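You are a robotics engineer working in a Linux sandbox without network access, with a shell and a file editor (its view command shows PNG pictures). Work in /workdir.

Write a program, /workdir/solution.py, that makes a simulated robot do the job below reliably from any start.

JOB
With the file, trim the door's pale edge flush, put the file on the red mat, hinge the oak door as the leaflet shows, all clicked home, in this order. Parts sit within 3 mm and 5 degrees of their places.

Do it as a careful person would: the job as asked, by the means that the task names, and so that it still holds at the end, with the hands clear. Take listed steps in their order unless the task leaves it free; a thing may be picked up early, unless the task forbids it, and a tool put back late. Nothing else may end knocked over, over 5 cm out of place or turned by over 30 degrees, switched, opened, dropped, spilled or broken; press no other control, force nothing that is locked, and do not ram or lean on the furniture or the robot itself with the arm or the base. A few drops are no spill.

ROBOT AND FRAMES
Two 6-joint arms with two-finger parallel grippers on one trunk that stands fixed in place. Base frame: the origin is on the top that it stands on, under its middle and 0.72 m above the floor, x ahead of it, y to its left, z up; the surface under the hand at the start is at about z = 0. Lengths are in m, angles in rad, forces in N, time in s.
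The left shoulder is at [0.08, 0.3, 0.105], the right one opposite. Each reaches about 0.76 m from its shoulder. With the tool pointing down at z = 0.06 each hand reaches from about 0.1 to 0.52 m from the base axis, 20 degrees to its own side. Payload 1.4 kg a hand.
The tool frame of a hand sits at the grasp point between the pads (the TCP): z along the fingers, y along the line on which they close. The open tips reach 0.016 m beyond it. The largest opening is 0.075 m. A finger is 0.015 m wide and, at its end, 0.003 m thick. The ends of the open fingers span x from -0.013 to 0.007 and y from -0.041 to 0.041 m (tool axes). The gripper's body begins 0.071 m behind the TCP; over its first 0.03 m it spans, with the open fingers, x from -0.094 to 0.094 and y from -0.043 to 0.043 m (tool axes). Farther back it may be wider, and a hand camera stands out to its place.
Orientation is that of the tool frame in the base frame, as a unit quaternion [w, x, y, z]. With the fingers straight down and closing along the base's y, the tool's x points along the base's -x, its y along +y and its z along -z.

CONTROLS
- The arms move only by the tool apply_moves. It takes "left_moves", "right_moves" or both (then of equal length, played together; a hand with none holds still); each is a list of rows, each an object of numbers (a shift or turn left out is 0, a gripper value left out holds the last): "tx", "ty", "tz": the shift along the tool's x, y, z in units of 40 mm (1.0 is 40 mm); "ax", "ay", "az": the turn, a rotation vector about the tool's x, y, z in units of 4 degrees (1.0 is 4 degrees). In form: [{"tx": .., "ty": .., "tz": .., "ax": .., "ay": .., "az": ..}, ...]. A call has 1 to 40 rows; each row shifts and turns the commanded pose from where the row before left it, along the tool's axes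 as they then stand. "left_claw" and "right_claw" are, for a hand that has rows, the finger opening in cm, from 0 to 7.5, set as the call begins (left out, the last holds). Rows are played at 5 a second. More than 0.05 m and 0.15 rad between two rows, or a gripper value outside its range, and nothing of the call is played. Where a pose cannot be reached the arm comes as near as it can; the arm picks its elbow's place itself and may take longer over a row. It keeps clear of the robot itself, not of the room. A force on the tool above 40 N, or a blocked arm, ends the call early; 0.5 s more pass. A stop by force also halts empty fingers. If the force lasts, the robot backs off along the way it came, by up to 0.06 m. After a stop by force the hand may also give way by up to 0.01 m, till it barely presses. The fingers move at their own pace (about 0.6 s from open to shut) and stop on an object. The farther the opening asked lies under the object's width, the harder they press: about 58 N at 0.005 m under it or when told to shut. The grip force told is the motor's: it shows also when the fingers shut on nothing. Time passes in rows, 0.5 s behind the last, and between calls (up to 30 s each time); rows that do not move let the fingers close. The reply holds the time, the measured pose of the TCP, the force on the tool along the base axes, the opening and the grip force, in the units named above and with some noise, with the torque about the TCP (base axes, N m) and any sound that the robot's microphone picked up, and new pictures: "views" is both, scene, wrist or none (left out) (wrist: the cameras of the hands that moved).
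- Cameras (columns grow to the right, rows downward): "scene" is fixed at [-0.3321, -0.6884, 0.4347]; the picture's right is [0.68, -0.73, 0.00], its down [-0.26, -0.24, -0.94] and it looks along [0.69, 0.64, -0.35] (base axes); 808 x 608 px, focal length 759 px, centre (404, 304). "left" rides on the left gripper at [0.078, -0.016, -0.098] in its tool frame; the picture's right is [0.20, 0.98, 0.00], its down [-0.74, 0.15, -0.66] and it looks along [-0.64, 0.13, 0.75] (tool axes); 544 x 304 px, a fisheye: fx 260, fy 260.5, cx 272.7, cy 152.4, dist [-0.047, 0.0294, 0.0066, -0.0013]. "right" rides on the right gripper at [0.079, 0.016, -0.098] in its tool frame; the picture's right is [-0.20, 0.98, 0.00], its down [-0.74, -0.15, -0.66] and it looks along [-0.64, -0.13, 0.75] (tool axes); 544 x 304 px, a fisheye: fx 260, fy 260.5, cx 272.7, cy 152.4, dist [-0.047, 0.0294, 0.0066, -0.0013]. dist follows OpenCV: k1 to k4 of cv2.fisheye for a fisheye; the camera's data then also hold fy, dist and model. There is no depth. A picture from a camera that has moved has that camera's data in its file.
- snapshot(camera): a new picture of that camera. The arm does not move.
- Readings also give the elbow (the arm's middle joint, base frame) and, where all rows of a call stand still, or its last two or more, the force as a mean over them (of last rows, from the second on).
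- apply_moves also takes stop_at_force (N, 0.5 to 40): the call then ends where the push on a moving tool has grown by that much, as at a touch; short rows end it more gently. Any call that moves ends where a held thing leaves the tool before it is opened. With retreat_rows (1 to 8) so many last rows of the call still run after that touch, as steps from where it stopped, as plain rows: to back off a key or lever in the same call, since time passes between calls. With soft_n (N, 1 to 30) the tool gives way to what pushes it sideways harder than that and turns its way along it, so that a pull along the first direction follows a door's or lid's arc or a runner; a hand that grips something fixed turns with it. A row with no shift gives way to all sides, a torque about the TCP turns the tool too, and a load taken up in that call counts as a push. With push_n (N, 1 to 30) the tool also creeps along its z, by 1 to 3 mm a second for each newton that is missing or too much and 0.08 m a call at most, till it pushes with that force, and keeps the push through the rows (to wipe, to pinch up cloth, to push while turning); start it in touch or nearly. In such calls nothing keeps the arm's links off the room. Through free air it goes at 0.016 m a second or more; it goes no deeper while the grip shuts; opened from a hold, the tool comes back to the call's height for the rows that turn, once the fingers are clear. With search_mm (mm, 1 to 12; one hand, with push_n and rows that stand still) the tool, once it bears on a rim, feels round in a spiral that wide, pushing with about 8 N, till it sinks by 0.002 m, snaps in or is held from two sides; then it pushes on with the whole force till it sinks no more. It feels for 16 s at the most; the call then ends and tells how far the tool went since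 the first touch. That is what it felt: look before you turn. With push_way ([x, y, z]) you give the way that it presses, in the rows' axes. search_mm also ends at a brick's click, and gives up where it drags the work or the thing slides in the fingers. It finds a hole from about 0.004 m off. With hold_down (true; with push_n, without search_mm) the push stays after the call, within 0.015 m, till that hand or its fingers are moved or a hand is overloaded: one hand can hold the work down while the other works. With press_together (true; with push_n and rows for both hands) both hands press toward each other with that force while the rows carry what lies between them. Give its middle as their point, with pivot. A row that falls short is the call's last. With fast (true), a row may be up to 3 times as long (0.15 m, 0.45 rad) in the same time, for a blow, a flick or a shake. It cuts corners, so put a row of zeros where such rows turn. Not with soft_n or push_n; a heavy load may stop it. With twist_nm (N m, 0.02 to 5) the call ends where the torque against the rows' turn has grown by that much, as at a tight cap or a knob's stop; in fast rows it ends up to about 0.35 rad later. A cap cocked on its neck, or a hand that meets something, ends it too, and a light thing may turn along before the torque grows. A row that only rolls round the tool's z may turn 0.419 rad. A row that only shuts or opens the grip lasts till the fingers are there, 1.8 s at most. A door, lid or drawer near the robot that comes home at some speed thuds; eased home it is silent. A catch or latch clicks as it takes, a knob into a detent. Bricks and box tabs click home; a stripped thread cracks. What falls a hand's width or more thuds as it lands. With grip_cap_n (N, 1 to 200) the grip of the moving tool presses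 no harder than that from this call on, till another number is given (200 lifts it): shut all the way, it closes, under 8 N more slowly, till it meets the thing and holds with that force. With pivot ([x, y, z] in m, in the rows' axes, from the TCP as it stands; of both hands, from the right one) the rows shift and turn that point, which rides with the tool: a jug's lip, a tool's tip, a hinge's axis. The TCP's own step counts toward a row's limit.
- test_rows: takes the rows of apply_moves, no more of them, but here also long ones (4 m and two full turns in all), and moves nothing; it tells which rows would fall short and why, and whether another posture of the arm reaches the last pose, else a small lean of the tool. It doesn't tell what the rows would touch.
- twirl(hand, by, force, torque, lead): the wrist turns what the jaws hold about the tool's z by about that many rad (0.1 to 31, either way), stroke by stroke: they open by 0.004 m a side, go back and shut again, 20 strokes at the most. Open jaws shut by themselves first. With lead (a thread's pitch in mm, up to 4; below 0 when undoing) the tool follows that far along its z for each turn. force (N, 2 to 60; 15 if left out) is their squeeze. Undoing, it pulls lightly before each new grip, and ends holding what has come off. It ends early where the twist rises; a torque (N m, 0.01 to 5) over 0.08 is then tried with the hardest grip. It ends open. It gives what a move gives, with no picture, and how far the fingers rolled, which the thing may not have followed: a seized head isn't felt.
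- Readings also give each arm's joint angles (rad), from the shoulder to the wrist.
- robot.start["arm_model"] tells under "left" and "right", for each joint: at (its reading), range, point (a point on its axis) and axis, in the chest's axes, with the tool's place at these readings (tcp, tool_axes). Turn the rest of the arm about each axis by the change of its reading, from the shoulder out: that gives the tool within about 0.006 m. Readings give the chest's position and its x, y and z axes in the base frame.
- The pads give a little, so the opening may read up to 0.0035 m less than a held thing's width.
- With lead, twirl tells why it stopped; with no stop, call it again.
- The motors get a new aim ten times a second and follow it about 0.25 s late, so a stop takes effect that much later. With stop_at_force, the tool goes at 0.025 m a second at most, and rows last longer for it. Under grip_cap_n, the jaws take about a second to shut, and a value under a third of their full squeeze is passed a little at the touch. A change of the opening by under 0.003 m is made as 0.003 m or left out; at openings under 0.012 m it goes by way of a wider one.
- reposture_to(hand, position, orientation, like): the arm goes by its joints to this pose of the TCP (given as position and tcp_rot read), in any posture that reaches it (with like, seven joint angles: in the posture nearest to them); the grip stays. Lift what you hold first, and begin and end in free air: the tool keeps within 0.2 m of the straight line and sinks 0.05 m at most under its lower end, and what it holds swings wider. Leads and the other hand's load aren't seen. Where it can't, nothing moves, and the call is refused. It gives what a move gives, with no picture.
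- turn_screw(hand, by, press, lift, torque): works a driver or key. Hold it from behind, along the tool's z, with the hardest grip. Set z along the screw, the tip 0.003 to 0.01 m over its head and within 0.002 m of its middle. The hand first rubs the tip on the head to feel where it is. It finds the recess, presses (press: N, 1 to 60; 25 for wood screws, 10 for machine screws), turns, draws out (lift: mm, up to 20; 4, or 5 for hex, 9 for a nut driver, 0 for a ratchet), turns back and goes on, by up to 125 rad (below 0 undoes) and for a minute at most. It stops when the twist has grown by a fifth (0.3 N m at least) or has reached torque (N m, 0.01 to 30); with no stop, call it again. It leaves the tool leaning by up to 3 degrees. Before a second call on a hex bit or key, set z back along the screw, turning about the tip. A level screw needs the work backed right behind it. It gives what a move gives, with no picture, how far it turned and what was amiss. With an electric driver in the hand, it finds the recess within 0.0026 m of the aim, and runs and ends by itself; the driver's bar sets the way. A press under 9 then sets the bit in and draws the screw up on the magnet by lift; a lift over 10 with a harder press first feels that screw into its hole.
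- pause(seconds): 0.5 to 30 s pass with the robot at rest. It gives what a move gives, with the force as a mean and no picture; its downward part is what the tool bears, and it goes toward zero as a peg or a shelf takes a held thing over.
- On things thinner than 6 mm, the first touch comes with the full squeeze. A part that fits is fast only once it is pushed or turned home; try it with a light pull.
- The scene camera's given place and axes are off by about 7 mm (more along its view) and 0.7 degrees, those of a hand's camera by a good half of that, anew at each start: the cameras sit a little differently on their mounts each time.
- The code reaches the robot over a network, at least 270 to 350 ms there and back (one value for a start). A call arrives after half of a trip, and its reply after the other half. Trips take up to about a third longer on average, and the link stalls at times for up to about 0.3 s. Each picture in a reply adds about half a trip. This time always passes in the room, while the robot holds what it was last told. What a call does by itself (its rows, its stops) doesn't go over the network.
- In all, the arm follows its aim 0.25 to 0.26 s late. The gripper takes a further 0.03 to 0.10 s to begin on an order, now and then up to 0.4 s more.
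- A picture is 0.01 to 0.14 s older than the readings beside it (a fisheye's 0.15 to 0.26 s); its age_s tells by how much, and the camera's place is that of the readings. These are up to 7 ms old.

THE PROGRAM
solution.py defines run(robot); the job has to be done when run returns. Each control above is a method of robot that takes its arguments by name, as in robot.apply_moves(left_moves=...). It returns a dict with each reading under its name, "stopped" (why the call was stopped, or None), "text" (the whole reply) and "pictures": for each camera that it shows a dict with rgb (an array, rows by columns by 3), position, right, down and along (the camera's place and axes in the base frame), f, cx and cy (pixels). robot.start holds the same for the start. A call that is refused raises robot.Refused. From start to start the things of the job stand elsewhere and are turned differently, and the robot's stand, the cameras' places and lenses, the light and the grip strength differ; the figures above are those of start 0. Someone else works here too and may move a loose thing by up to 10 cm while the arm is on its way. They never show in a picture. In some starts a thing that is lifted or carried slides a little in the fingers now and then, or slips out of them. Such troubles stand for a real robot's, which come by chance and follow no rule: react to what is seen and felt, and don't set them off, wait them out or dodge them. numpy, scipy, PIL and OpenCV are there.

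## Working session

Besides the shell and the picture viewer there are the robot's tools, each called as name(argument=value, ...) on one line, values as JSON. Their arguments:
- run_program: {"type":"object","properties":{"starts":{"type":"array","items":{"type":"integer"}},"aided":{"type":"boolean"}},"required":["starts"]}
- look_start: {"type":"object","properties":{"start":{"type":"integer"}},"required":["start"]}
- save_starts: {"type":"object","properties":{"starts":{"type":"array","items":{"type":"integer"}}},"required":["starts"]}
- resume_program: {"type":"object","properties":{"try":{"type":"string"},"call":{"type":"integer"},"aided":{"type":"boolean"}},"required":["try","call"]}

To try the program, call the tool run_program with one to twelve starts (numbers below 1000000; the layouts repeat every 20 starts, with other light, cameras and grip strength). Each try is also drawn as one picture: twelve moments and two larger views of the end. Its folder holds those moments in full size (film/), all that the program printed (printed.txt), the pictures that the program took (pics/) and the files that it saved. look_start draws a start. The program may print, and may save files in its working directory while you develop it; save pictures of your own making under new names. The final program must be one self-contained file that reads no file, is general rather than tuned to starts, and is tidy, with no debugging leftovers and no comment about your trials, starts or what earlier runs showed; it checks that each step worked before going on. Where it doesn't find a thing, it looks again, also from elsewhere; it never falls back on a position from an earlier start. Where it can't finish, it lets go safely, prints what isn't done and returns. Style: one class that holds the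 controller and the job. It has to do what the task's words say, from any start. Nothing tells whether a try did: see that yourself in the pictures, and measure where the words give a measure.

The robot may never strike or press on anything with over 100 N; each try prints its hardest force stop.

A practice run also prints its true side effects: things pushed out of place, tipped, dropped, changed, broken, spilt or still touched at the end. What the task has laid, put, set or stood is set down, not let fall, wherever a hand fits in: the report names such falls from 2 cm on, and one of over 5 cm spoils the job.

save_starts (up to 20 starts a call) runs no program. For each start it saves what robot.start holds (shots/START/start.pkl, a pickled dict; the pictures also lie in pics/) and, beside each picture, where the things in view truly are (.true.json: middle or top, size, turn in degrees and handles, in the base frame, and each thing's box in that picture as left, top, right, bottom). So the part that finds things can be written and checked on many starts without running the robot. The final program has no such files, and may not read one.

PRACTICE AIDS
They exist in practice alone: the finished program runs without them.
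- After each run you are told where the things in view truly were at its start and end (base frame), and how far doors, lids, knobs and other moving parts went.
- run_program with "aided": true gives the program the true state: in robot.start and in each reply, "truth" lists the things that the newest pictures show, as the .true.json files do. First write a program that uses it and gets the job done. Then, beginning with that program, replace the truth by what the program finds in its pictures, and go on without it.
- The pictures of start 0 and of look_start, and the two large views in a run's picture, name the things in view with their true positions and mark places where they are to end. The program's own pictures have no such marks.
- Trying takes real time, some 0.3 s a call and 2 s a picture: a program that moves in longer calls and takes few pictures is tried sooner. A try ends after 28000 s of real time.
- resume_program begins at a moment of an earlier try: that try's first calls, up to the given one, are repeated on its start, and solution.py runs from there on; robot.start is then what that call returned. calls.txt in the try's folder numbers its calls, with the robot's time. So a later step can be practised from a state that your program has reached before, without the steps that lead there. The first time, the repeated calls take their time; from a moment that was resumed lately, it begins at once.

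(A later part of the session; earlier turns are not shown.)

run_program(starts=[330,350,322,325,320,323,327,328,329,334,337,339], aided=true)

```text
start 330: the program ran to its end; ended at 1512 s after 377 calls; force stops 0; side effects: none; picture: runs/044_start330/film.png
truly, at the start (base frame, m): file middle [0.369, -0.175, 0.028], turned 30.0 degrees; small oak door middle [0.319, 0.13, 0.041], turned -90.0 degrees; red mat top [0.369, -0.175, 0.021], turned -90.0 degrees; cup hinge middle [0.275, 0.365, 0.023], turned -90.0 degrees; cup hinge middle [0.325, 0.555, 0.02], turned -159.0 degrees; expanding pin middle [0.184, 0.066, 0.011], turned 33.0 degrees; expanding pin middle [0.369, 0.385, 0.017], turned -90.0 degrees; arm cover middle [0.18, 0.38, 0.011], turned -89.0 degrees; expanding pin middle [0.178, 0.348, 0.006], turned 83.0 degrees; expanding pin middle [0.257, 0.476, 0.017], turned 138.0 degrees; arm cover middle [0.178, 0.441, 0.011], turned 84.0 degrees; hinge leaflet middle [0.644, -0.095, 0.133], turned -90.0 degrees; door job board middle [0.369, 0.13, 0.021], turned -90.0 degrees
truly, at the end (base frame, m): file middle [0.374, -0.172, 0.028], turned 30.0 degrees; small oak door middle [0.319, 0.13, 0.041], turned -90.0 degrees; red mat top [0.369, -0.175, 0.021], turned -90.0 degrees; cup hinge middle [0.423, 0.045, 0.055], turned -90.0 degrees; cup hinge middle [0.422, 0.216, 0.055], turned -89.0 degrees; expanding pin middle [0.387, 0.191, 0.053], turned -31.0 degrees; expanding pin middle [0.388, 0.069, 0.052], turned -143.0 degrees; arm cover middle [0.436, 0.216, 0.073], turned -90.0 degrees; expanding pin middle [0.387, 0.239, 0.052], turned -119.0 degrees; expanding pin middle [0.388, 0.021, 0.053], turned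 25.0 degrees; arm cover middle [0.437, 0.045, 0.073], turned -90.0 degrees; door job board middle [0.369, 0.13, 0.021], turned -90.0 degrees; press leaflet middle [0.644, 0.355, 0.133], turned -90.0 degrees
The edge is flush, the file is on the mat and the door is hinged.
RESULT None
 end call 377 real 2020 wait 1544 cpu 190

start 350: the program ran to its end; ended at 1380 s after 375 calls; force stops 0; side effects: none; picture: runs/044_start350/film.png
truly, at the start (base frame, m): file middle [0.369, -0.175, 0.028], turned 30.0 degrees; small oak door middle [0.319, 0.13, 0.041], turned -90.0 degrees; red mat top [0.369, -0.175, 0.021], turned -90.0 degrees; cup hinge middle [0.275, 0.365, 0.023], turned -90.0 degrees; cup hinge middle [0.325, 0.555, 0.02], turned -159.0 degrees; expanding pin middle [0.184, 0.066, 0.011], turned 33.0 degrees; expanding pin middle [0.369, 0.385, 0.017], turned -90.0 degrees; arm cover middle [0.18, 0.38, 0.011], turned -89.0 degrees; expanding pin middle [0.178, 0.348, 0.006], turned 83.0 degrees; expanding pin middle [0.257, 0.476, 0.017], turned 138.0 degrees; arm cover middle [0.178, 0.441, 0.011], turned 84.0 degrees; hinge leaflet middle [0.644, -0.095, 0.133], turned -90.0 degrees; door job board middle [0.369, 0.13, 0.021], turned -90.0 degrees
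truly, at the end (base frame, m): file middle [0.373, -0.173, 0.028], turned 30.0 degrees; small oak door middle [0.32, 0.131, 0.041], turned -90.0 degrees; red mat top [0.369, -0.175, 0.021], turned -90.0 degrees; cup hinge middle [0.423, 0.046, 0.055], turned -90.0 degrees; cup hinge middle [0.423, 0.216, 0.055], turned -89.0 degrees; expanding pin middle [0.388, 0.192, 0.052], turned -29.0 degrees; expanding pin middle [0.388, 0.07, 0.052], turned -129.0 degrees; arm cover middle [0.437, 0.216, 0.073], turned 90.0 degrees; expanding pin middle [0.388, 0.24, 0.052], turned -118.0 degrees; expanding pin middle [0.388, 0.022, 0.053], turned 37.0 degrees; arm cover middle [0.438, 0.046, 0.073], turned 90.0 degrees; door job board middle [0.369, 0.13, 0.021], turned -90.0 degrees; press leaflet middle [0.644, 0.355, 0.133], turned -90.0 degrees
The edge is flush, the file is on the mat and the door is hinged.
RESULT None
 end call 375 real 1936 wait 1502 cpu 146

start 322: the program ran to its end; ended at 1424 s after 391 calls; force stops 0; side effects: none; picture: runs/044_start322/film.png
truly, at the start (base frame, m): file middle [0.369, -0.225, 0.028], turned 30.0 degrees; small oak door middle [0.319, 0.08, 0.041], turned -90.0 degrees; red mat top [0.369, -0.225, 0.021], turned -90.0 degrees; cup hinge middle [0.275, 0.315, 0.023], turned -90.0 degrees; cup hinge middle [0.275, 0.415, 0.023], turned -90.0 degrees; expanding pin middle [0.369, 0.523, 0.011], turned -108.0 degrees; expanding pin middle [0.369, 0.335, 0.017], turned -90.0 degrees; arm cover middle [0.444, 0.315, 0.019], turned -90.0 degrees; expanding pin middle [0.183, 0.47, 0.011], turned 4.0 degrees; expanding pin middle [0.369, 0.425, 0.017], turned -90.0 degrees; arm cover middle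 [0.444, 0.365, 0.019], turned -90.0 degrees; press leaflet middle [0.644, 0.305, 0.133], turned -90.0 degrees; door job board middle [0.369, 0.08, 0.021], turned -90.0 degrees; hinge leaflet middle [0.644, -0.145, 0.133], turned -90.0 degrees
truly, at the end (base frame, m): file middle [0.375, -0.222, 0.028], turned 30.0 degrees; small oak door middle [0.319, 0.08, 0.041], turned -90.0 degrees; red mat top [0.369, -0.225, 0.021], turned -90.0 degrees; cup hinge middle [0.422, 0.166, 0.056], turned -89.0 degrees; cup hinge middle [0.422, -0.004, 0.055], turned -90.0 degrees; expanding pin middle [0.388, -0.028, 0.053], turned 156.0 degrees; expanding pin middle [0.387, 0.142, 0.052], turned -164.0 degrees; arm cover middle [0.436, 0.166, 0.073], turned -90.0 degrees; expanding pin middle [0.387, 0.19, 0.052], turned -26.0 degrees; expanding pin middle [0.387, 0.02, 0.052], turned -162.0 degrees; arm cover middle [0.437, -0.004, 0.073], turned -90.0 degrees; press leaflet middle [0.644, 0.305, 0.133], turned -90.0 degrees; door job board middle [0.369, 0.08, 0.021], turned -90.0 degrees
The edge is flush, the file is on the mat and the door is hinged.
RESULT None
 end call 391 real 1995 wait 1589 cpu 140

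start 325: the program ran to its end; ended at 1283 s after 327 calls; force stops 0; side effects: none; picture: runs/044_start325/film.png
truly, at the start (base frame, m): file middle [0.369, -0.225, 0.028], turned 30.0 degrees; small oak door middle [0.319, 0.08, 0.041], turned -90.0 degrees; red mat top [0.369, -0.225, 0.021], turned -90.0 degrees; cup hinge middle [0.275, 0.315, 0.023], turned -90.0 degrees; cup hinge middle [0.192, 0.442, 0.02], turned -135.0 degrees; expanding pin middle [0.369, 0.29, 0.017], turned -90.0 degrees; expanding pin middle [0.145, 0.236, 0.006], turned -98.0 degrees; arm cover middle [0.444, 0.315, 0.019], turned -90.0 degrees; expanding pin middle [0.369, 0.38, 0.017], turned -90.0 degrees; expanding pin middle [0.29, 0.523, 0.011], turned 70.0 degrees; arm cover middle [0.444, 0.365, 0.019], turned -90.0 degrees; press leaflet middle [0.644, 0.305, 0.133], turned -90.0 degrees; door job board middle [0.369, 0.08, 0.021], turned -90.0 degrees; hinge leaflet middle [0.644, -0.145, 0.133], turned -90.0 degrees
truly, at the end (base frame, m): file middle [0.371, -0.223, 0.028], turned 30.0 degrees; small oak door middle [0.318, 0.08, 0.041], turned -90.0 degrees; red mat top [0.369, -0.225, 0.021], turned -90.0 degrees; cup hinge middle [0.421, -0.004, 0.055], turned -90.0 degrees; cup hinge middle [0.422, 0.165, 0.055], turned -90.0 degrees; expanding pin middle [0.387, 0.142, 0.052], turned -103.0 degrees; expanding pin middle [0.387, 0.189, 0.052], turned 170.0 degrees; arm cover middle [0.436, 0.165, 0.073], turned -90.0 degrees; expanding pin middle [0.386, 0.019, 0.052], turned -144.0 degrees; expanding pin middle [0.386, -0.029, 0.052], turned -76.0 degrees; arm cover middle [0.436, -0.004, 0.073], turned -90.0 degrees; press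 leaflet middle [0.644, 0.305, 0.133], turned -90.0 degrees; door job board middle [0.369, 0.08, 0.021], turned -90.0 degrees
The edge is flush, the file is on the mat and the door is hinged.
RESULT None
 end call 327 real 1844 wait 1408 cpu 151

start 320: the program ran to its end; ended at 1456 s after 371 calls; force stops 1, the hardest at 40 N; side effects: file was let fall 5 cm into its place; picture: runs/044_start320/film.png
truly, at the start (base frame, m): file middle [0.319, -0.325, 0.028], turned 30.0 degrees; small oak door middle [0.269, -0.02, 0.041], turned -90.0 degrees; red mat top [0.319, -0.325, 0.021], turned -90.0 degrees; cup hinge middle [0.225, 0.215, 0.023], turned -90.0 degrees; cup hinge middle [0.225, 0.315, 0.023], turned -90.0 degrees; expanding pin middle [0.319, 0.19, 0.017], turned -90.0 degrees; expanding pin middle [0.319, 0.235, 0.017], turned -90.0 degrees; arm cover middle [0.394, 0.215, 0.019], turned -90.0 degrees; expanding pin middle [0.293, 0.443, 0.011], turned -4.0 degrees; expanding pin middle [0.233, 0.477, 0.006], turned 176.0 degrees; arm cover middle [0.394, 0.265, 0.019], turned -90.0 degrees; hinge leaflet middle [0.594, -0.245, 0.133], turned -90.0 degrees; press leaflet middle [0.594, 0.205, 0.133], turned -90.0 degrees; door job board middle [0.319, -0.02, 0.021], turned -90.0 degrees; rough pine batten middle [0.81, -0.382, 0.014], turned 90.0 degrees; white spirit bottle middle [0.76, -0.04, 0.122], turned 70.0 degrees
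truly, at the end (base frame, m): file middle [0.325, -0.325, 0.028], turned 30.0 degrees; small oak door middle [0.269, -0.02, 0.041], turned -90.0 degrees; red mat top [0.319, -0.325, 0.021], turned -90.0 degrees; cup hinge middle [0.372, -0.104, 0.055], turned -90.0 degrees; cup hinge middle [0.371, 0.066, 0.056], turned -90.0 degrees; expanding pin middle [0.337, -0.081, 0.052], turned -127.0 degrees; expanding pin middle [0.337, -0.129, 0.052], turned -130.0 degrees; arm cover middle [0.386, -0.104, 0.073], turned -90.0 degrees; expanding pin middle [0.336, 0.089, 0.052], turned -43.0 degrees; expanding pin middle [0.336, 0.041, 0.052], turned 8.0 degrees; arm cover middle [0.386, 0.066, 0.073], turned -90.0 degrees; hinge leaflet middle [0.596, -0.245, 0.133], turned -90.0 degrees; press leaflet middle [0.594, 0.205, 0.133], turned -90.0 degrees; door job board middle [0.319, -0.02, 0.021], turned -90.0 degrees
The edge is flush, the file is on the mat and the door is hinged.
RESULT None
 end call 371 real 1948 wait 1524 cpu 157

start 323: the program ran to its end; ended at 1385 s after 367 calls; force stops 0; side effects: none; picture: runs/044_start323/film.png
truly, at the start (base frame, m): file middle [0.319, -0.325, 0.028], turned 30.0 degrees; small oak door middle [0.269, -0.02, 0.041], turned -90.0 degrees; red mat top [0.319, -0.325, 0.021], turned -90.0 degrees; cup hinge middle [0.225, 0.215, 0.023], turned -90.0 degrees; cup hinge middle [0.225, 0.315, 0.023], turned -90.0 degrees; expanding pin middle [0.319, 0.19, 0.017], turned -90.0 degrees; expanding pin middle [0.319, 0.235, 0.017], turned -90.0 degrees; arm cover middle [0.394, 0.215, 0.019], turned -90.0 degrees; expanding pin middle [0.319, 0.28, 0.017], turned -90.0 degrees; expanding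 pin middle [0.353, 0.465, 0.006], turned 162.0 degrees; arm cover middle [0.394, 0.265, 0.019], turned -90.0 degrees; hinge leaflet middle [0.594, -0.245, 0.133], turned -90.0 degrees; press leaflet middle [0.594, 0.205, 0.133], turned -90.0 degrees; door job board middle [0.319, -0.02, 0.021], turned -90.0 degrees; rough pine batten middle [0.81, -0.382, 0.014], turned 90.0 degrees
truly, at the end (base frame, m): file middle [0.324, -0.322, 0.028], turned 30.0 degrees; small oak door middle [0.269, -0.019, 0.041], turned -90.0 degrees; red mat top [0.319, -0.325, 0.021], turned -90.0 degrees; cup hinge middle [0.372, -0.104, 0.055], turned -90.0 degrees; cup hinge middle [0.372, 0.065, 0.055], turned -90.0 degrees; expanding pin middle [0.337, -0.08, 0.053], turned -118.0 degrees; expanding pin middle [0.337, -0.128, 0.052], turned -94.0 degrees; arm cover middle [0.386, 0.065, 0.073], turned -90.0 degrees; expanding pin middle [0.337, 0.042, 0.052], turned -154.0 degrees; expanding pin middle [0.337, 0.09, 0.053], turned -137.0 degrees; arm cover middle [0.387, -0.104, 0.072], turned -90.0 degrees; hinge leaflet middle [0.594, -0.245, 0.133], turned -90.0 degrees; press leaflet middle [0.594, 0.205, 0.133], turned -90.0 degrees; door job board middle [0.319, -0.02, 0.021], turned -90.0 degrees
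The edge is flush, the file is on the mat and the door is hinged.
RESULT None
 end call 367 real 2003 wait 1603 cpu 135

start 327: the program ran to its end; ended at 1022 s after 272 calls; force stops 0; side effects: none; picture: runs/044_start327/film.png
truly, at the start (base frame, m): file middle [0.319, -0.225, 0.028], turned 30.0 degrees; small oak door middle [0.269, 0.08, 0.041], turned -90.0 degrees; red mat top [0.319, -0.225, 0.021], turned -90.0 degrees; cup hinge middle [0.225, 0.315, 0.023], turned -90.0 degrees; cup hinge middle [0.144, 0.437, 0.016], turned -76.0 degrees; expanding pin middle [0.319, 0.29, 0.017], turned -90.0 degrees; expanding pin middle [0.319, 0.335, 0.017], turned -90.0 degrees; arm cover middle [0.394, 0.315, 0.019], turned -90.0 degrees; expanding pin middle [0.319, 0.38, 0.017], turned -90.0 degrees; expanding pin middle [0.319, 0.425, 0.017], turned -90.0 degrees; arm cover middle [0.394, 0.365, 0.019], turned -90.0 degrees; press leaflet middle [0.594, 0.305, 0.133], turned -90.0 degrees; hinge leaflet middle [0.594, -0.145, 0.133], turned -90.0 degrees; door job board middle [0.319, 0.08, 0.021], turned -90.0 degrees; rough pine batten middle [0.81, -0.282, 0.014], turned 90.0 degrees
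truly, at the end (base frame, m): file middle [0.318, -0.225, 0.028], turned 30.0 degrees; small oak door middle [0.269, 0.08, 0.041], turned -90.0 degrees; red mat top [0.319, -0.225, 0.021], turned -90.0 degrees; cup hinge middle [0.372, 0.165, 0.055], turned -90.0 degrees; cup hinge middle [0.373, -0.005, 0.056], turned -90.0 degrees; expanding pin middle [0.337, 0.19, 0.052], turned -126.0 degrees; expanding pin middle [0.337, 0.142, 0.052], turned -164.0 degrees; arm cover middle [0.386, 0.165, 0.073], turned -90.0 degrees; expanding pin middle [0.337, -0.028, 0.052], turned -169.0 degrees; expanding pin middle [0.337, 0.02, 0.052], turned -158.0 degrees; arm cover middle [0.387, -0.004, 0.073], turned -90.0 degrees; press leaflet middle [0.594, 0.305, 0.133], turned -90.0 degrees; door job board middle [0.319, 0.08, 0.021], turned -90.0 degrees; hinge leaflet middle [0.594, -0.145, 0.133], turned -90.0 degrees
The edge is flush, the file is on the mat and the door is hinged.
RESULT None
 end call 272 real 1543 wait 1199 cpu 95

start 328: the program ran to its end; ended at 1354 s after 340 calls; force stops 0; side effects: none; picture: runs/044_start328/film.png
truly, at the start (base frame, m): file middle [0.369, -0.375, 0.028], turned 30.0 degrees; small oak door middle [0.319, -0.07, 0.041], turned -90.0 degrees; red mat top [0.369, -0.375, 0.021], turned -90.0 degrees; cup hinge middle [0.275, 0.165, 0.023], turned -90.0 degrees; cup hinge middle [0.275, 0.265, 0.023], turned -90.0 degrees; expanding pin middle [0.369, 0.14, 0.017], turned -90.0 degrees; expanding pin middle [0.143, 0.086, 0.006], turned -105.0 degrees; arm cover middle [0.444, 0.165, 0.019], turned -90.0 degrees; expanding pin middle [0.303, 0.37, 0.011], turned 162.0 degrees; expanding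 pin middle [0.369, 0.275, 0.017], turned -90.0 degrees; arm cover middle [0.444, 0.215, 0.019], turned -90.0 degrees; hinge leaflet middle [0.644, -0.295, 0.133], turned -90.0 degrees; door job board middle [0.369, -0.07, 0.021], turned -90.0 degrees; press leaflet middle [0.644, 0.155, 0.133], turned -90.0 degrees
truly, at the end (base frame, m): file middle [0.37, -0.373, 0.028], turned 30.0 degrees; small oak door middle [0.318, -0.069, 0.041], turned -90.0 degrees; red mat top [0.369, -0.375, 0.021], turned -90.0 degrees; cup hinge middle [0.421, -0.154, 0.055], turned -90.0 degrees; cup hinge middle [0.422, 0.016, 0.055], turned -90.0 degrees; expanding pin middle [0.386, -0.178, 0.052], turned -129.0 degrees; expanding pin middle [0.387, 0.04, 0.053], turned -131.0 degrees; arm cover middle [0.436, 0.016, 0.073], turned -90.0 degrees; expanding pin middle [0.386, -0.008, 0.053], turned -85.0 degrees; expanding pin middle [0.386, -0.13, 0.052], turned -132.0 degrees; arm cover middle [0.436, -0.154, 0.073], turned 91.0 degrees; door job board middle [0.369, -0.07, 0.021], turned -90.0 degrees; hinge leaflet middle [0.644, -0.295, 0.133], turned -90.0 degrees
The edge is flush, the file is on the mat and the door is hinged.
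RESULT None
 end call 340 real 1864 wait 1418 cpu 155

start 329: the program ran to its end; ended at 1175 s after 311 calls; force stops 0; side effects: none; picture: runs/044_start329/film.png
truly, at the start (base frame, m): file middle [0.319, -0.325, 0.028], turned 30.0 degrees; small oak door middle [0.269, -0.02, 0.041], turned -90.0 degrees; red mat top [0.319, -0.325, 0.021], turned -90.0 degrees; cup hinge middle [0.225, 0.215, 0.023], turned -90.0 degrees; cup hinge middle [0.225, 0.315, 0.023], turned -90.0 degrees; expanding pin middle [0.319, 0.19, 0.017], turned -90.0 degrees; expanding pin middle [0.132, 0.203, 0.011], turned -113.0 degrees; arm cover middle [0.394, 0.215, 0.019], turned -90.0 degrees; expanding pin middle [0.319, 0.28, 0.017], turned -90.0 degrees; expanding pin middle [0.347, 0.42, 0.011], turned -37.0 degrees; arm cover middle [0.394, 0.265, 0.019], turned -90.0 degrees; hinge leaflet middle [0.594, -0.245, 0.133], turned -90.0 degrees; press leaflet middle [0.594, 0.205, 0.133], turned -90.0 degrees; door job board middle [0.319, -0.02, 0.021], turned -90.0 degrees; rough pine batten middle [0.81, -0.382, 0.014], turned 90.0 degrees; white spirit bottle middle [0.76, -0.04, 0.122], turned 70.0 degrees
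truly, at the end (base frame, m): file middle [0.319, -0.324, 0.028], turned 30.0 degrees; small oak door middle [0.269, -0.019, 0.041], turned -90.0 degrees; red mat top [0.319, -0.325, 0.021], turned -90.0 degrees; cup hinge middle [0.372, -0.104, 0.055], turned -90.0 degrees; cup hinge middle [0.373, 0.066, 0.055], turned -90.0 degrees; expanding pin middle [0.338, -0.128, 0.052], turned -127.0 degrees; expanding pin middle [0.338, 0.09, 0.053], turned -109.0 degrees; arm cover middle [0.387, -0.104, 0.073], turned -90.0 degrees; expanding pin middle [0.338, -0.08, 0.052], turned -150.0 degrees; expanding pin middle [0.338, 0.042, 0.052], turned 178.0 degrees; arm cover middle [0.387, 0.066, 0.073], turned -90.0 degrees; hinge leaflet middle [0.594, -0.245, 0.133], turned -90.0 degrees; press leaflet middle [0.594, 0.205, 0.133], turned -90.0 degrees; door job board middle [0.319, -0.02, 0.021], turned -90.0 degrees
The edge is flush, the file is on the mat and the door is hinged.
RESULT None
 end call 311 real 1749 wait 1385 cpu 116

start 334: the program ran to its end; ended at 1708 s after 468 calls; force stops 0; side effects: none; picture: runs/044_start334/film.png
truly, at the start (base frame, m): file middle [0.369, -0.375, 0.028], turned 30.0 degrees; small oak door middle [0.319, -0.07, 0.041], turned -90.0 degrees; red mat top [0.369, -0.375, 0.021], turned -90.0 degrees; cup hinge middle [0.275, 0.165, 0.023], turned -90.0 degrees; cup hinge middle [0.275, 0.265, 0.023], turned -90.0 degrees; expanding pin middle [0.369, 0.14, 0.017], turned -90.0 degrees; expanding pin middle [0.16, 0.112, 0.011], turned 82.0 degrees; arm cover middle [0.176, 0.185, 0.009], turned 6.0 degrees; expanding pin middle [0.408, 0.371, 0.006], turned -171.0 degrees; expanding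 pin middle [0.274, 0.369, 0.011], turned 45.0 degrees; arm cover middle [0.444, 0.215, 0.019], turned -90.0 degrees; hinge leaflet middle [0.644, -0.295, 0.133], turned -90.0 degrees; door job board middle [0.369, -0.07, 0.021], turned -90.0 degrees; press leaflet middle [0.644, 0.155, 0.133], turned -90.0 degrees
truly, at the end (base frame, m): file middle [0.375, -0.374, 0.028], turned 30.0 degrees; small oak door middle [0.319, -0.07, 0.041], turned -90.0 degrees; red mat top [0.369, -0.375, 0.021], turned -90.0 degrees; cup hinge middle [0.422, -0.155, 0.055], turned -90.0 degrees; cup hinge middle [0.421, 0.015, 0.056], turned -90.0 degrees; expanding pin middle [0.387, -0.179, 0.052], turned -135.0 degrees; expanding pin middle [0.386, 0.039, 0.052], turned -3.0 degrees; arm cover middle [0.436, 0.015, 0.073], turned 90.0 degrees; expanding pin middle [0.387, -0.009, 0.052], turned 72.0 degrees; expanding pin middle [0.387, -0.131, 0.052], turned 18.0 degrees; arm cover middle [0.437, -0.155, 0.073], turned 90.0 degrees; hinge leaflet middle [0.644, -0.295, 0.133], turned -90.0 degrees; door job board middle [0.369, -0.07, 0.021], turned -90.0 degrees; press leaflet middle [0.644, 0.155, 0.133], turned -90.0 degrees
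The edge is flush, the file is on the mat and the door is hinged.
RESULT None
 end call 468 real 2263 wait 1861 cpu 152

start 337: the program ran to its end; ended at 1342 s after 345 calls; force stops 0; side effects: none; picture: runs/044_start337/film.png
truly, at the start (base frame, m): file middle [0.369, -0.375, 0.028], turned 30.0 degrees; small oak door middle [0.319, -0.07, 0.041], turned -90.0 degrees; red mat top [0.369, -0.375, 0.021], turned -90.0 degrees; cup hinge middle [0.275, 0.165, 0.023], turned -90.0 degrees; cup hinge middle [0.275, 0.265, 0.023], turned -90.0 degrees; expanding pin middle [0.145, 0.139, 0.006], turned 106.0 degrees; expanding pin middle [0.369, 0.185, 0.017], turned -90.0 degrees; arm cover middle [0.183, 0.238, 0.006], turned 0.0 degrees; expanding pin middle [0.369, 0.23, 0.017], turned -90.0 degrees; expanding pin middle [0.369, 0.275, 0.017], turned -90.0 degrees; arm cover middle [0.317, 0.376, 0.006], turned 106.0 degrees; hinge leaflet middle [0.644, -0.295, 0.133], turned -90.0 degrees; door job board middle [0.369, -0.07, 0.021], turned -90.0 degrees; press leaflet middle [0.644, 0.155, 0.133], turned -90.0 degrees
truly, at the end (base frame, m): file middle [0.372, -0.373, 0.028], turned 30.0 degrees; small oak door middle [0.319, -0.069, 0.041], turned -90.0 degrees; red mat top [0.369, -0.375, 0.021], turned -90.0 degrees; cup hinge middle [0.422, -0.154, 0.056], turned -90.0 degrees; cup hinge middle [0.422, 0.016, 0.055], turned -90.0 degrees; expanding pin middle [0.387, 0.04, 0.053], turned -35.0 degrees; expanding pin middle [0.387, -0.178, 0.052], turned -127.0 degrees; arm cover middle [0.436, -0.154, 0.073], turned -90.0 degrees; expanding pin middle [0.387, -0.008, 0.052], turned -139.0 degrees; expanding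 pin middle [0.387, -0.13, 0.052], turned -144.0 degrees; arm cover middle [0.437, 0.016, 0.072], turned 90.0 degrees; hinge leaflet middle [0.644, -0.295, 0.133], turned -90.0 degrees; door job board middle [0.369, -0.07, 0.021], turned -90.0 degrees; press leaflet middle [0.644, 0.155, 0.133], turned -90.0 degrees
The edge is flush, the file is on the mat and the door is hinged.
RESULT None
 end call 345 real 1818 wait 1423 cpu 135

start 339: the program ran to its end; ended at 1327 s after 346 calls; force stops 0; side effects: none; picture: runs/044_start339/film.png
truly, at the start (base frame, m): file middle [0.369, -0.375, 0.028], turned 30.0 degrees; small oak door middle [0.319, -0.07, 0.041], turned -90.0 degrees; red mat top [0.369, -0.375, 0.021], turned -90.0 degrees; cup hinge middle [0.275, 0.165, 0.023], turned -90.0 degrees; cup hinge middle [0.275, 0.265, 0.023], turned -90.0 degrees; expanding pin middle [0.369, 0.14, 0.017], turned -90.0 degrees; expanding pin middle [0.291, 0.369, 0.011], turned -46.0 degrees; arm cover middle [0.172, 0.123, 0.006], turned 159.0 degrees; expanding pin middle [0.183, 0.277, 0.011], turned 21.0 degrees; expanding pin middle [0.322, 0.422, 0.006], turned -169.0 degrees; arm cover middle [0.444, 0.215, 0.019], turned -90.0 degrees; hinge leaflet middle [0.644, -0.295, 0.133], turned -90.0 degrees; door job board middle [0.369, -0.07, 0.021], turned -90.0 degrees; press leaflet middle [0.644, 0.155, 0.133], turned -90.0 degrees
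truly, at the end (base frame, m): file middle [0.371, -0.371, 0.028], turned 31.0 degrees; small oak door middle [0.318, -0.071, 0.041], turned -90.0 degrees; red mat top [0.369, -0.375, 0.021], turned -90.0 degrees; cup hinge middle [0.421, -0.156, 0.055], turned -90.0 degrees; cup hinge middle [0.421, 0.014, 0.056], turned -90.0 degrees; expanding pin middle [0.386, -0.179, 0.053], turned -128.0 degrees; expanding pin middle [0.386, -0.131, 0.053], turned 180.0 degrees; arm cover middle [0.435, 0.015, 0.073], turned -90.0 degrees; expanding pin middle [0.386, -0.009, 0.052], turned -128.0 degrees; expanding pin middle [0.386, 0.038, 0.052], turned 157.0 degrees; arm cover middle [0.436, -0.156, 0.073], turned 90.0 degrees; door job board middle [0.369, -0.07, 0.021], turned -90.0 degrees; hinge leaflet middle [0.644, -0.295, 0.133], turned -90.0 degrees
The edge is flush, the file is on the mat and the door is hinged.
RESULT None
 end call 346 real 1865 wait 1462 cpu 127
```

```bash
cd /workdir; cut -c1-200 runs/044_start320/trace.txt | sed -n 1,110p; python dev/t103.py 044 | cut -c1-250
```

```text
14 v11 examine file [-2, -303, 29] t2 h29 share 0.92 err [-69.7, -35.6, 2.9] t1 y30.0
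23 v19 examine hinge [-119, 235, 18] t0 h0 share 0.40 err [-0.0, -0.2, 0.9] t0 y-90.0
25 v21 examine hinge [-119, 334, 18] t0 h-0 share 0.34 err [0.0, -0.9, 0.5] t0 y-90.0
27 v23 examine pin [-85, 495, 7] t90 h-93 share 0.45 err [0.8, -0.8, 0.8] t91 y176.0
29 v25 examine pin [0, 254, 18] t0 h-5 share 0.31 err [0.1, -0.8, -0.3] t0 y-90.0
29 v25 examine pin False share 0.00 no truth
31 v27 examine pin [-25, 463, 9] t180 h88 share 0.33 err [1.0, 0.0, -0.9] t180 y-4.0
33 v29 examine pin [-135, 319, 26] t90 h-89 share 0.11 err [-135.5, 65.1, 9.0] t0 y-90.0
35 v31 examine cover [74, 285, 19] t0 h0 share 0.55 err [-0.5, -0.1, 0.4] t0 y-90.0
37 v33 examine cover [74, 235, 20] t0 h0 share 0.54 err [-0.6, -0.1, 1.1] t0 y-90.0
checkpoint trim call 37 real 453 wait 144 cpu 69
39 v34 hover file [-1, -307, 29] t2 h29 share 0.24 err [-69.3, -39.9, 2.9] t1 y30.0 moved [0.4, -4.2, 0.0, 0.0, 0.0, 0.2]
43  shut miss [0.9, 0.1, 0.2, 0.1, 0.0, -0.3] w 0.0225
44    stretch [-0.15 -0.1 ] 2.5 2.235
45 !! stopped in row 5 (right hand): the held thing left the tool; the commanded pose is now the measured one
53 v39 examine file [18, -308, 29] t2 h32 share 0.82 err [-66.7, -41.0, 2.8] t2 y32.0
54 v40 hover file [18, -310, 29] t2 h31 share 0.21 err [-68.1, -42.3, 2.8] t2 y32.0 moved [-0.9, -2.3, 0.0, -0.0, 0.0, -0.8]
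57  shut miss [0.4, 0.6, -0.0, -0.1, 0.0, 0.1] w 0.0225
58    stretch [-0.15 -0.1 ] 2.5 2.23
59    creep -1.0
61    stroked [3.2, -0.8, 0.9, -0.3, -0.9, -0.2] pull 2.6
62    stroked [0.7, -1.0, 0.4, -0.4, -0.7, -0.6] pull 2.5
63    stroked [0.1, -1.6, 0.4, -0.5, -0.8, -0.4] pull 2.4
64    stroked [-0.4, -0.3, 0.6, -0.5, -0.8, -0.1] pull 2.3
65    stroked [-0.0, -0.1, 0.8, -0.5, -1.1, -0.3] pull 2.2
66    stroked [-0.4, 0.1, 0.7, -0.5, -1.1, 0.1] pull 2.2
67    stroked [0.2, 1.0, 0.7, 0.1, -1.2, -0.3] pull 2.2
68    stretch [-0.1  -0.04] 17.5 3.272
69    creep -1.0
71    stroked [1.4, 0.2, 0.3, -0.4, -0.5, -0.0] pull 2.6
72    stroked [1.9, -0.5, 0.4, -0.4, -0.9, -0.4] pull 2.6
73    stroked [0.0, -1.6, 0.6, -0.6, -1.3, -0.3] pull 2.6
74    stroked [0.1, -0.2, 0.3, -0.6, -1.1, -0.4] pull 2.4
75    stroked [-0.3, 1.3, 0.8, -0.1, -1.3, -0.3] pull 2.4
76    stroked [0.3, 1.5, 0.6, -0.5, -1.3, -0.2] pull 2.5
77    stroked [0.6, 1.7, 0.3, -0.4, -1.2, -0.2] pull 2.7
78    stretch [-0.06  0.01] 42.5 2.524
79    creep -1.0
81    stroked [2.3, 0.7, 0.3, -0.2, -0.6, -0.4] pull 2.6
82    stroked [1.5, -0.3, 0.2, -0.5, -0.9, -0.2] pull 2.7
83    stroked [0.7, -0.8, 0.1, -0.5, -0.9, -0.5] pull 2.6
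84    stroked [0.6, 0.3, -0.0, -0.4, -1.0, -0.3] pull 2.6
85    stroked [0.4, -1.1, -0.0, -0.8, -1.2, -0.2] pull 2.6
86    stroked [0.6, -0.7, 0.0, -0.8, -1.2, -0.3] pull 2.5
87    stroked [-0.0, -0.3, -0.1, -0.5, -1.0, -0.3] pull 2.4
88    stretch [-0.01  0.06] 52.5 2.737
89    creep -2.0
91    stroked [2.7, 0.8, 0.3, -0.4, -0.4, -0.3] pull 2.6
92    stroked [2.0, -0.7, 0.3, -0.6, -0.7, -0.2] pull 2.7
93    stroked [0.8, 0.3, 0.4, -0.5, -1.0, -0.3] pull 2.6
94    stroked [0.6, -0.3, -0.1, -0.9, -0.9, -0.3] pull 2.6
95    stroked [0.2, -2.1, -0.2, -1.2, -1.0, -0.1] pull 2.6
96    stroked [0.4, -0.9, -0.2, -1.2, -0.9, -0.1] pull 2.4
97    stroked [0.2, 0.0, 0.3, -0.7, -0.9, -0.1] pull 2.3
98    stretch [0.04 0.1 ] 62.5 4.01
99    creep -2.0
101    stroked [3.2, -0.0, 0.0, -0.4, -0.6, -0.3] pull 2.6
102    stroked [0.7, -1.5, -0.7, -0.9, -0.8, -0.2] pull 2.6
103    stroked [1.5, -0.5, -0.4, -0.8, -0.9, -0.3] pull 2.4
104    stroked [-0.1, 0.2, -0.2, -0.6, -0.7, -0.2] pull 2.4
105    stroked [-0.2, 0.3, -0.3, -0.5, -0.8, 0.1] pull 2.4
106    stroked [-0.4, -0.2, -0.2, -0.3, -0.7, -0.0] pull 2.5
107    stroked [0.3, -1.5, -0.3, -0.5, -0.6, -0.2] pull 2.4
108    stretch [0.1  0.15] 62.5 4.021
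109    creep -2.0
111    stroked [2.1, 0.0, -0.3, -0.4, -0.7, -0.2] pull 2.6
112    stroked [1.1, -1.4, -0.6, -0.5, -0.6, -0.1] pull 2.6
113    stroked [1.1, 0.9, -0.3, 0.1, -0.7, 0.1] pull 2.5
114    stroked [0.6, 0.8, -0.4, 0.0, -0.6, 0.1] pull 2.5
115    stroked [0.0, -0.6, -0.3, 0.2, -0.6, 0.1] pull 2.6
116    stroked [0.3, 0.1, -0.1, 0.5, -0.7, 0.0] pull 2.6
117    stroked [0.5, -0.6, -0.3, 0.5, -0.6, 0.1] pull 2.6
118    stroked [1.5, 0.6, 0.2, 0.7, -0.4, 0.1] pull 2.5
119    stroked [1.4, 1.6, 0.4, 1.2, -0.4, -0.1] pull 2.6
120    stroked [1.5, -1.7, 0.0, 0.5, -0.5, 0.0] pull 2.7
122    creep -2.0
123    creep -2.0
131 ridges [0, 0, 0, 1, 5, 4, 4, 2, 7, 7, 6, 3, 2, 2, 2, 2, 2, 2, 0, 1, 0, 0, 0, 0, 1, 1, 3, 3, 2]
134 v52 examine file [3, -303, 29] t2 h29 share 0.93 err [-70.5, -35.8, 2.9] t1 y30.0
143 v60 examine pin [0, 209, 17] t0 h-158 share 0.30 err [-0.3, -1.5, -0.9] t0 y-90.0
checkpoint hinge call 143 real 1072 wait 712 cpu 100
143 PLAN hinge [-119, 235, 18] t0 h0 c 3.0 left g15/0.4 y0 p24 s0 -> [28, -85, 50] t0 h0 y-0 p24 s0 final
144 v61 hover hinge [-120, 234, 18] t0 h0 share 0.21 err [-0.5, -0.5, 0.9] t0 y-90.0 moved [-0.5, -0.3, 0.0, -0.0, 0.0, -0.1]
149  shut miss [-0.7, -0.6, -0.9, -0.0, 0.4, -0.1] w 0.0155
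151 v62  in hand [-0.1, -0.1, -1.4] share 0.22 agree 0.94 [25, -83, 61] t1 h-0 err [-0.8, -0.6, 0.8] t1 y-91.0
152 v63  in hand [0.1, -0.3, -0.1] share 0.21 agree 0.94 [26, -87, 77] t1 h-0 err [-1.5, -0.3, 0.8] t1 y-91.0
153 v64  in hand [-0.1, 0.5, 0.1] share 0.23 agree 0.92 [28, -83, 67] t1 h0 err [-0.6, -0.3, 1.1] t3 y-90.0
155    rub goal [2.0, 0.6] at [1.2, 0.1, -9.7] true [2, 1, -12] slack 0.0 lead [0.0, 0.0]
156    back [-1.46 -0.88 -0.8 ]
157 v65  in hand [-0.3, -0.4, -0.1] share 0.22 agree 0.97 [28, -85, 51] t0 h0 err [-1.0, -0.9, 1.3] t2 y-90.0
157 v65   shake drift [-0.2, 0.0, 0.0] seen [0.2, 0.0, 0.7, 0.1, -0.2, 0.1] agree 0.97 err [-1.0, -0.9, 1.3] t2 y-90.0
159 PLAN hinge [-119, 334, 18] t0 h-0 c 2.8 left g15/0.4 y-0 p-4 s-0 -> [28, 85, 50] t0 h0 y-0 p-4 s0 final
160 v66 hover hinge [-120, 334, 18] t0 h0 share 0.20 err [-0.6, -0.6, 0.5] t0 y-90.0 moved [-0.6, -0.1, 0.0, -0.0, 0.0, 0.8]
163  shut miss [-0.1, -0.4, -0.9, 0.2, -0.2, 0.0] w 0.0155
165 v67  in hand [-0.2, -0.9, 0.9] share 0.32 agree 0.92 [28, 85, 72] t1 h-0 err [-1.2, -1.6, 1.0] t0 y-90.0
167    rub goal [2.0, 0.6] at [1.2, 0.4, -9.5] true [2, 1, -11] slack 0.0 lead [0.0, 0.0]
168    back [-1.3  -0.56 -0.55]
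169 v68  in hand [-0.5, -0.7, -1.1] share 0.33 agree 0.94 [27, 85, 51] t1 h0 err [-1.5, -0.8, 1.1] t0 y-90.0
169 v68   shake drift [-0.2, -0.4, 0.7] seen [-0.1, 0.1, 1.1, 0.0, -1.0, 0.1] agree 0.94 err [-1.5, -0.8, 1.1] t0 y-90.0
172 PLAN pin [0, 254, 18] t0 h-20 c 1.1 left g13/0.4 y-20 p20 s0 -> [18, -109, 53] t0 h-60 y-60 p20 s0 final
173 v69 hover pin [0, 254, 18] t0 h-20 share 0.28 err [-0.1, -0.7, -0.3] t0 y-90.0 moved [-0.2, 0.1, 0.0, 0.0, 0.0, 0.0]
176  shut miss [0.6, -0.3, -0.0, -0.1, -0.2, 0.0] w 0.0111
178    yaw -0.085 1.0 0.302
180 v71   touch [-2.6, -2.6, -3.7] agree 0.91 err [-1.7, -0.1, -1.1] t0 y-130.0
181    rub goal [2.0, 0.6] at [0.7, -2.2, -0.5] true [-1, 0, -4] slack 0.0 lead [0.0, 0.0]
182    rub goal [-3.0, 1.8] at [-0.3, -1.3, -0.8] true [-1, 0, -4] slack 0.5 lead [0.5, 1.7]
183    rub goal [4.0, -0.6] at [0.9, -2.1, -0.9] true [0, 0, -4] slack 1.6 lead [-0.5, 3.5]
184    rub goal [-4.0, -1.8] at [-0.7, -1.3, -2.2] true [-1, 0, -6] slack 2.9 lead [0.6, 4.4]
185    back [-1.47 -0.82 -0.49]
186 v72   shake drift [-0.2, -0.4, -0.1] seen [0.9, 0.2, -0.0, -0.1, -0.1, -0.1] agree 0.91 err [-0.1, -0.8, 2.9] t0 y-130.0
320 hl24:grbs hl-4:grbs pl20:gTr4bsp!p pl16:gTrrbsp! pl6:ge pl-40:e pl-40:gTr4bse pl8:gsp!p pl4:ge pr50:ge pl-44:gTrrbse pl8:gsp!p cl32:grbse cr12:gsp!p cl8:grbsp!pe
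322 hl16:grbs hl8:gr4bs pl12:ge hl20:grbse pr12:gTrbspppsppp!t pl8:gTr4bs!p pl0:gTrrbsp!p pl6:ge pl-48:gTr5bse pl8:e pl8:gsp!p cl20:grbsp!p cl12:grbsp!pe
323 hl24:grrrbs hl0:grbs pl20:ge hr12:grbse pr8:gTrrbsp!p pl16:gTrrbsp!p pl4:gTrbs!p pl2:ge pl-48:gTr5Tr5Trrbse pl8:e pl8:gsp!p cl32:grbse cr16:gspp!p cl8:grbsp!pe
325 hl16:grbs hl8:grbs pl12:gTr5bs!p pl8:gTrrbs!p pl8:gTrrbs!p pl-10:e pl7:ge pl44:gTr5bse pl8:e pl8:gs!p cl20:gr5bs!p cl12:grbsp!pe
327 hl8:grbs hl-4:grbs pl12:gTr4bsp!p pl4:gTr5bs!p pl0:gTrbsp!p pl0:gTrbsp!p cl16:grbsp!p cl8:gr5bs!pe
328 hr24:e hr44:grbs hl16:grbs pr24:gTrrrbsp!p pl28:gTrrbs!p pl-24:gTrrbs!p pl-2:ge pl44:gTrrrbse pl16:gs!p cl8:ge cr12:grbsp!p cl24:grbspp!pe
329 hl24:grbs hl-4:grbs pl20:gTrrbs!p pl12:gTrrbsp!p pl4:gTr4bsp!p pl0:gTr5Tr5Tr5e pl8:gTrrbsp!p cl28:grbsp!p cl8:grbs!pe
330 hl12:grbs hl-24:gee hl0:grbse hl8:grbs pl8:gTrrrbs!p pl4:gTr4bs!p pl4:gTr6bs!p pl-0:ge pl-48:gTrbse pl8:e pl8:gsp!p cl24:grbsp!p cl-0:ee cl-4:ge cl44:e cl-48:ge cl12:grbs!pe
334 hr24:grbs hl12:grbs pr20:gTrrbsp!p pl-32:gTr8bse pr8:gsp!p pl-2:ge pl44:ge hl16:grbse pr12:gTrrrbspppsppptp!p pr-46:ge pl-48:e pl-44:gTrbse pl50:ge pl-48:gTrrbse pl12:gsp!p cl8:ge cr12:grbsp!p cl-48:ge cl16:gr5bsp!pe
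337 hr24:grbs hl12:grbs pr28:gTrrbsp!p pl24:gTrrbs!p pl12:gTr4bsp!p pr6:ge pl-44:e pl-44:gTrbse pl12:gs!p cl24:ge cr8:grbspp!p cl40:ge cr20:grbspppsppptpp!pe
339 hr28:grbs hl12:grrrbs pr24:gTrrbsp!p pl28:gTrbs!p pl-20:gTrbs!p pl2:ge pl-48:e pl-48:gTr5bse pl12:gs!p cl8:ge cr16:gr4bsp!p cl-24:ge cl20:grbsp!pe
350 hl12:grbs hl-28:ge hl4:grrrbs pl8:gTr6bs!p pl12:gTr5Tr4bs!p pl4:gTr5bs!p pl-0:ge pl-48:gTrrbse pl8:e pl8:gsp!p cl28:e cl16:grrbs!p cl-48:ge cl12:grrbsp!pe
pin in 24 ['0.05', '0.07', '0.07', '0.08', '0.08', '0.09', '0.10', '0.11', '0.11', '0.11', '0.12', '0.12', '0.13', '0.13', '0.13', '0.13', '0.13', '0.14', '0.15', '0.15', '0.17', '0.18', '0.21', '0.26']
pin out 34 ['0.07', '0.10', '0.11', '0.11', '0.14', '0.16', '0.17', '0.17', '0.18', '0.19', '0.20', '0.23', '0.23', '0.23', '0.24', '0.25', '0.26', '0.27', '0.27', '0.32', '0.32', '0.35', '0.37', '0.38', '0.42', '0.43', '0.45', '0.48', '0.53', '0.58'
cover out 6 ['0.13', '0.16', '0.17', '0.24', '0.25', '0.36']
hinge out 1 ['0.83']
```

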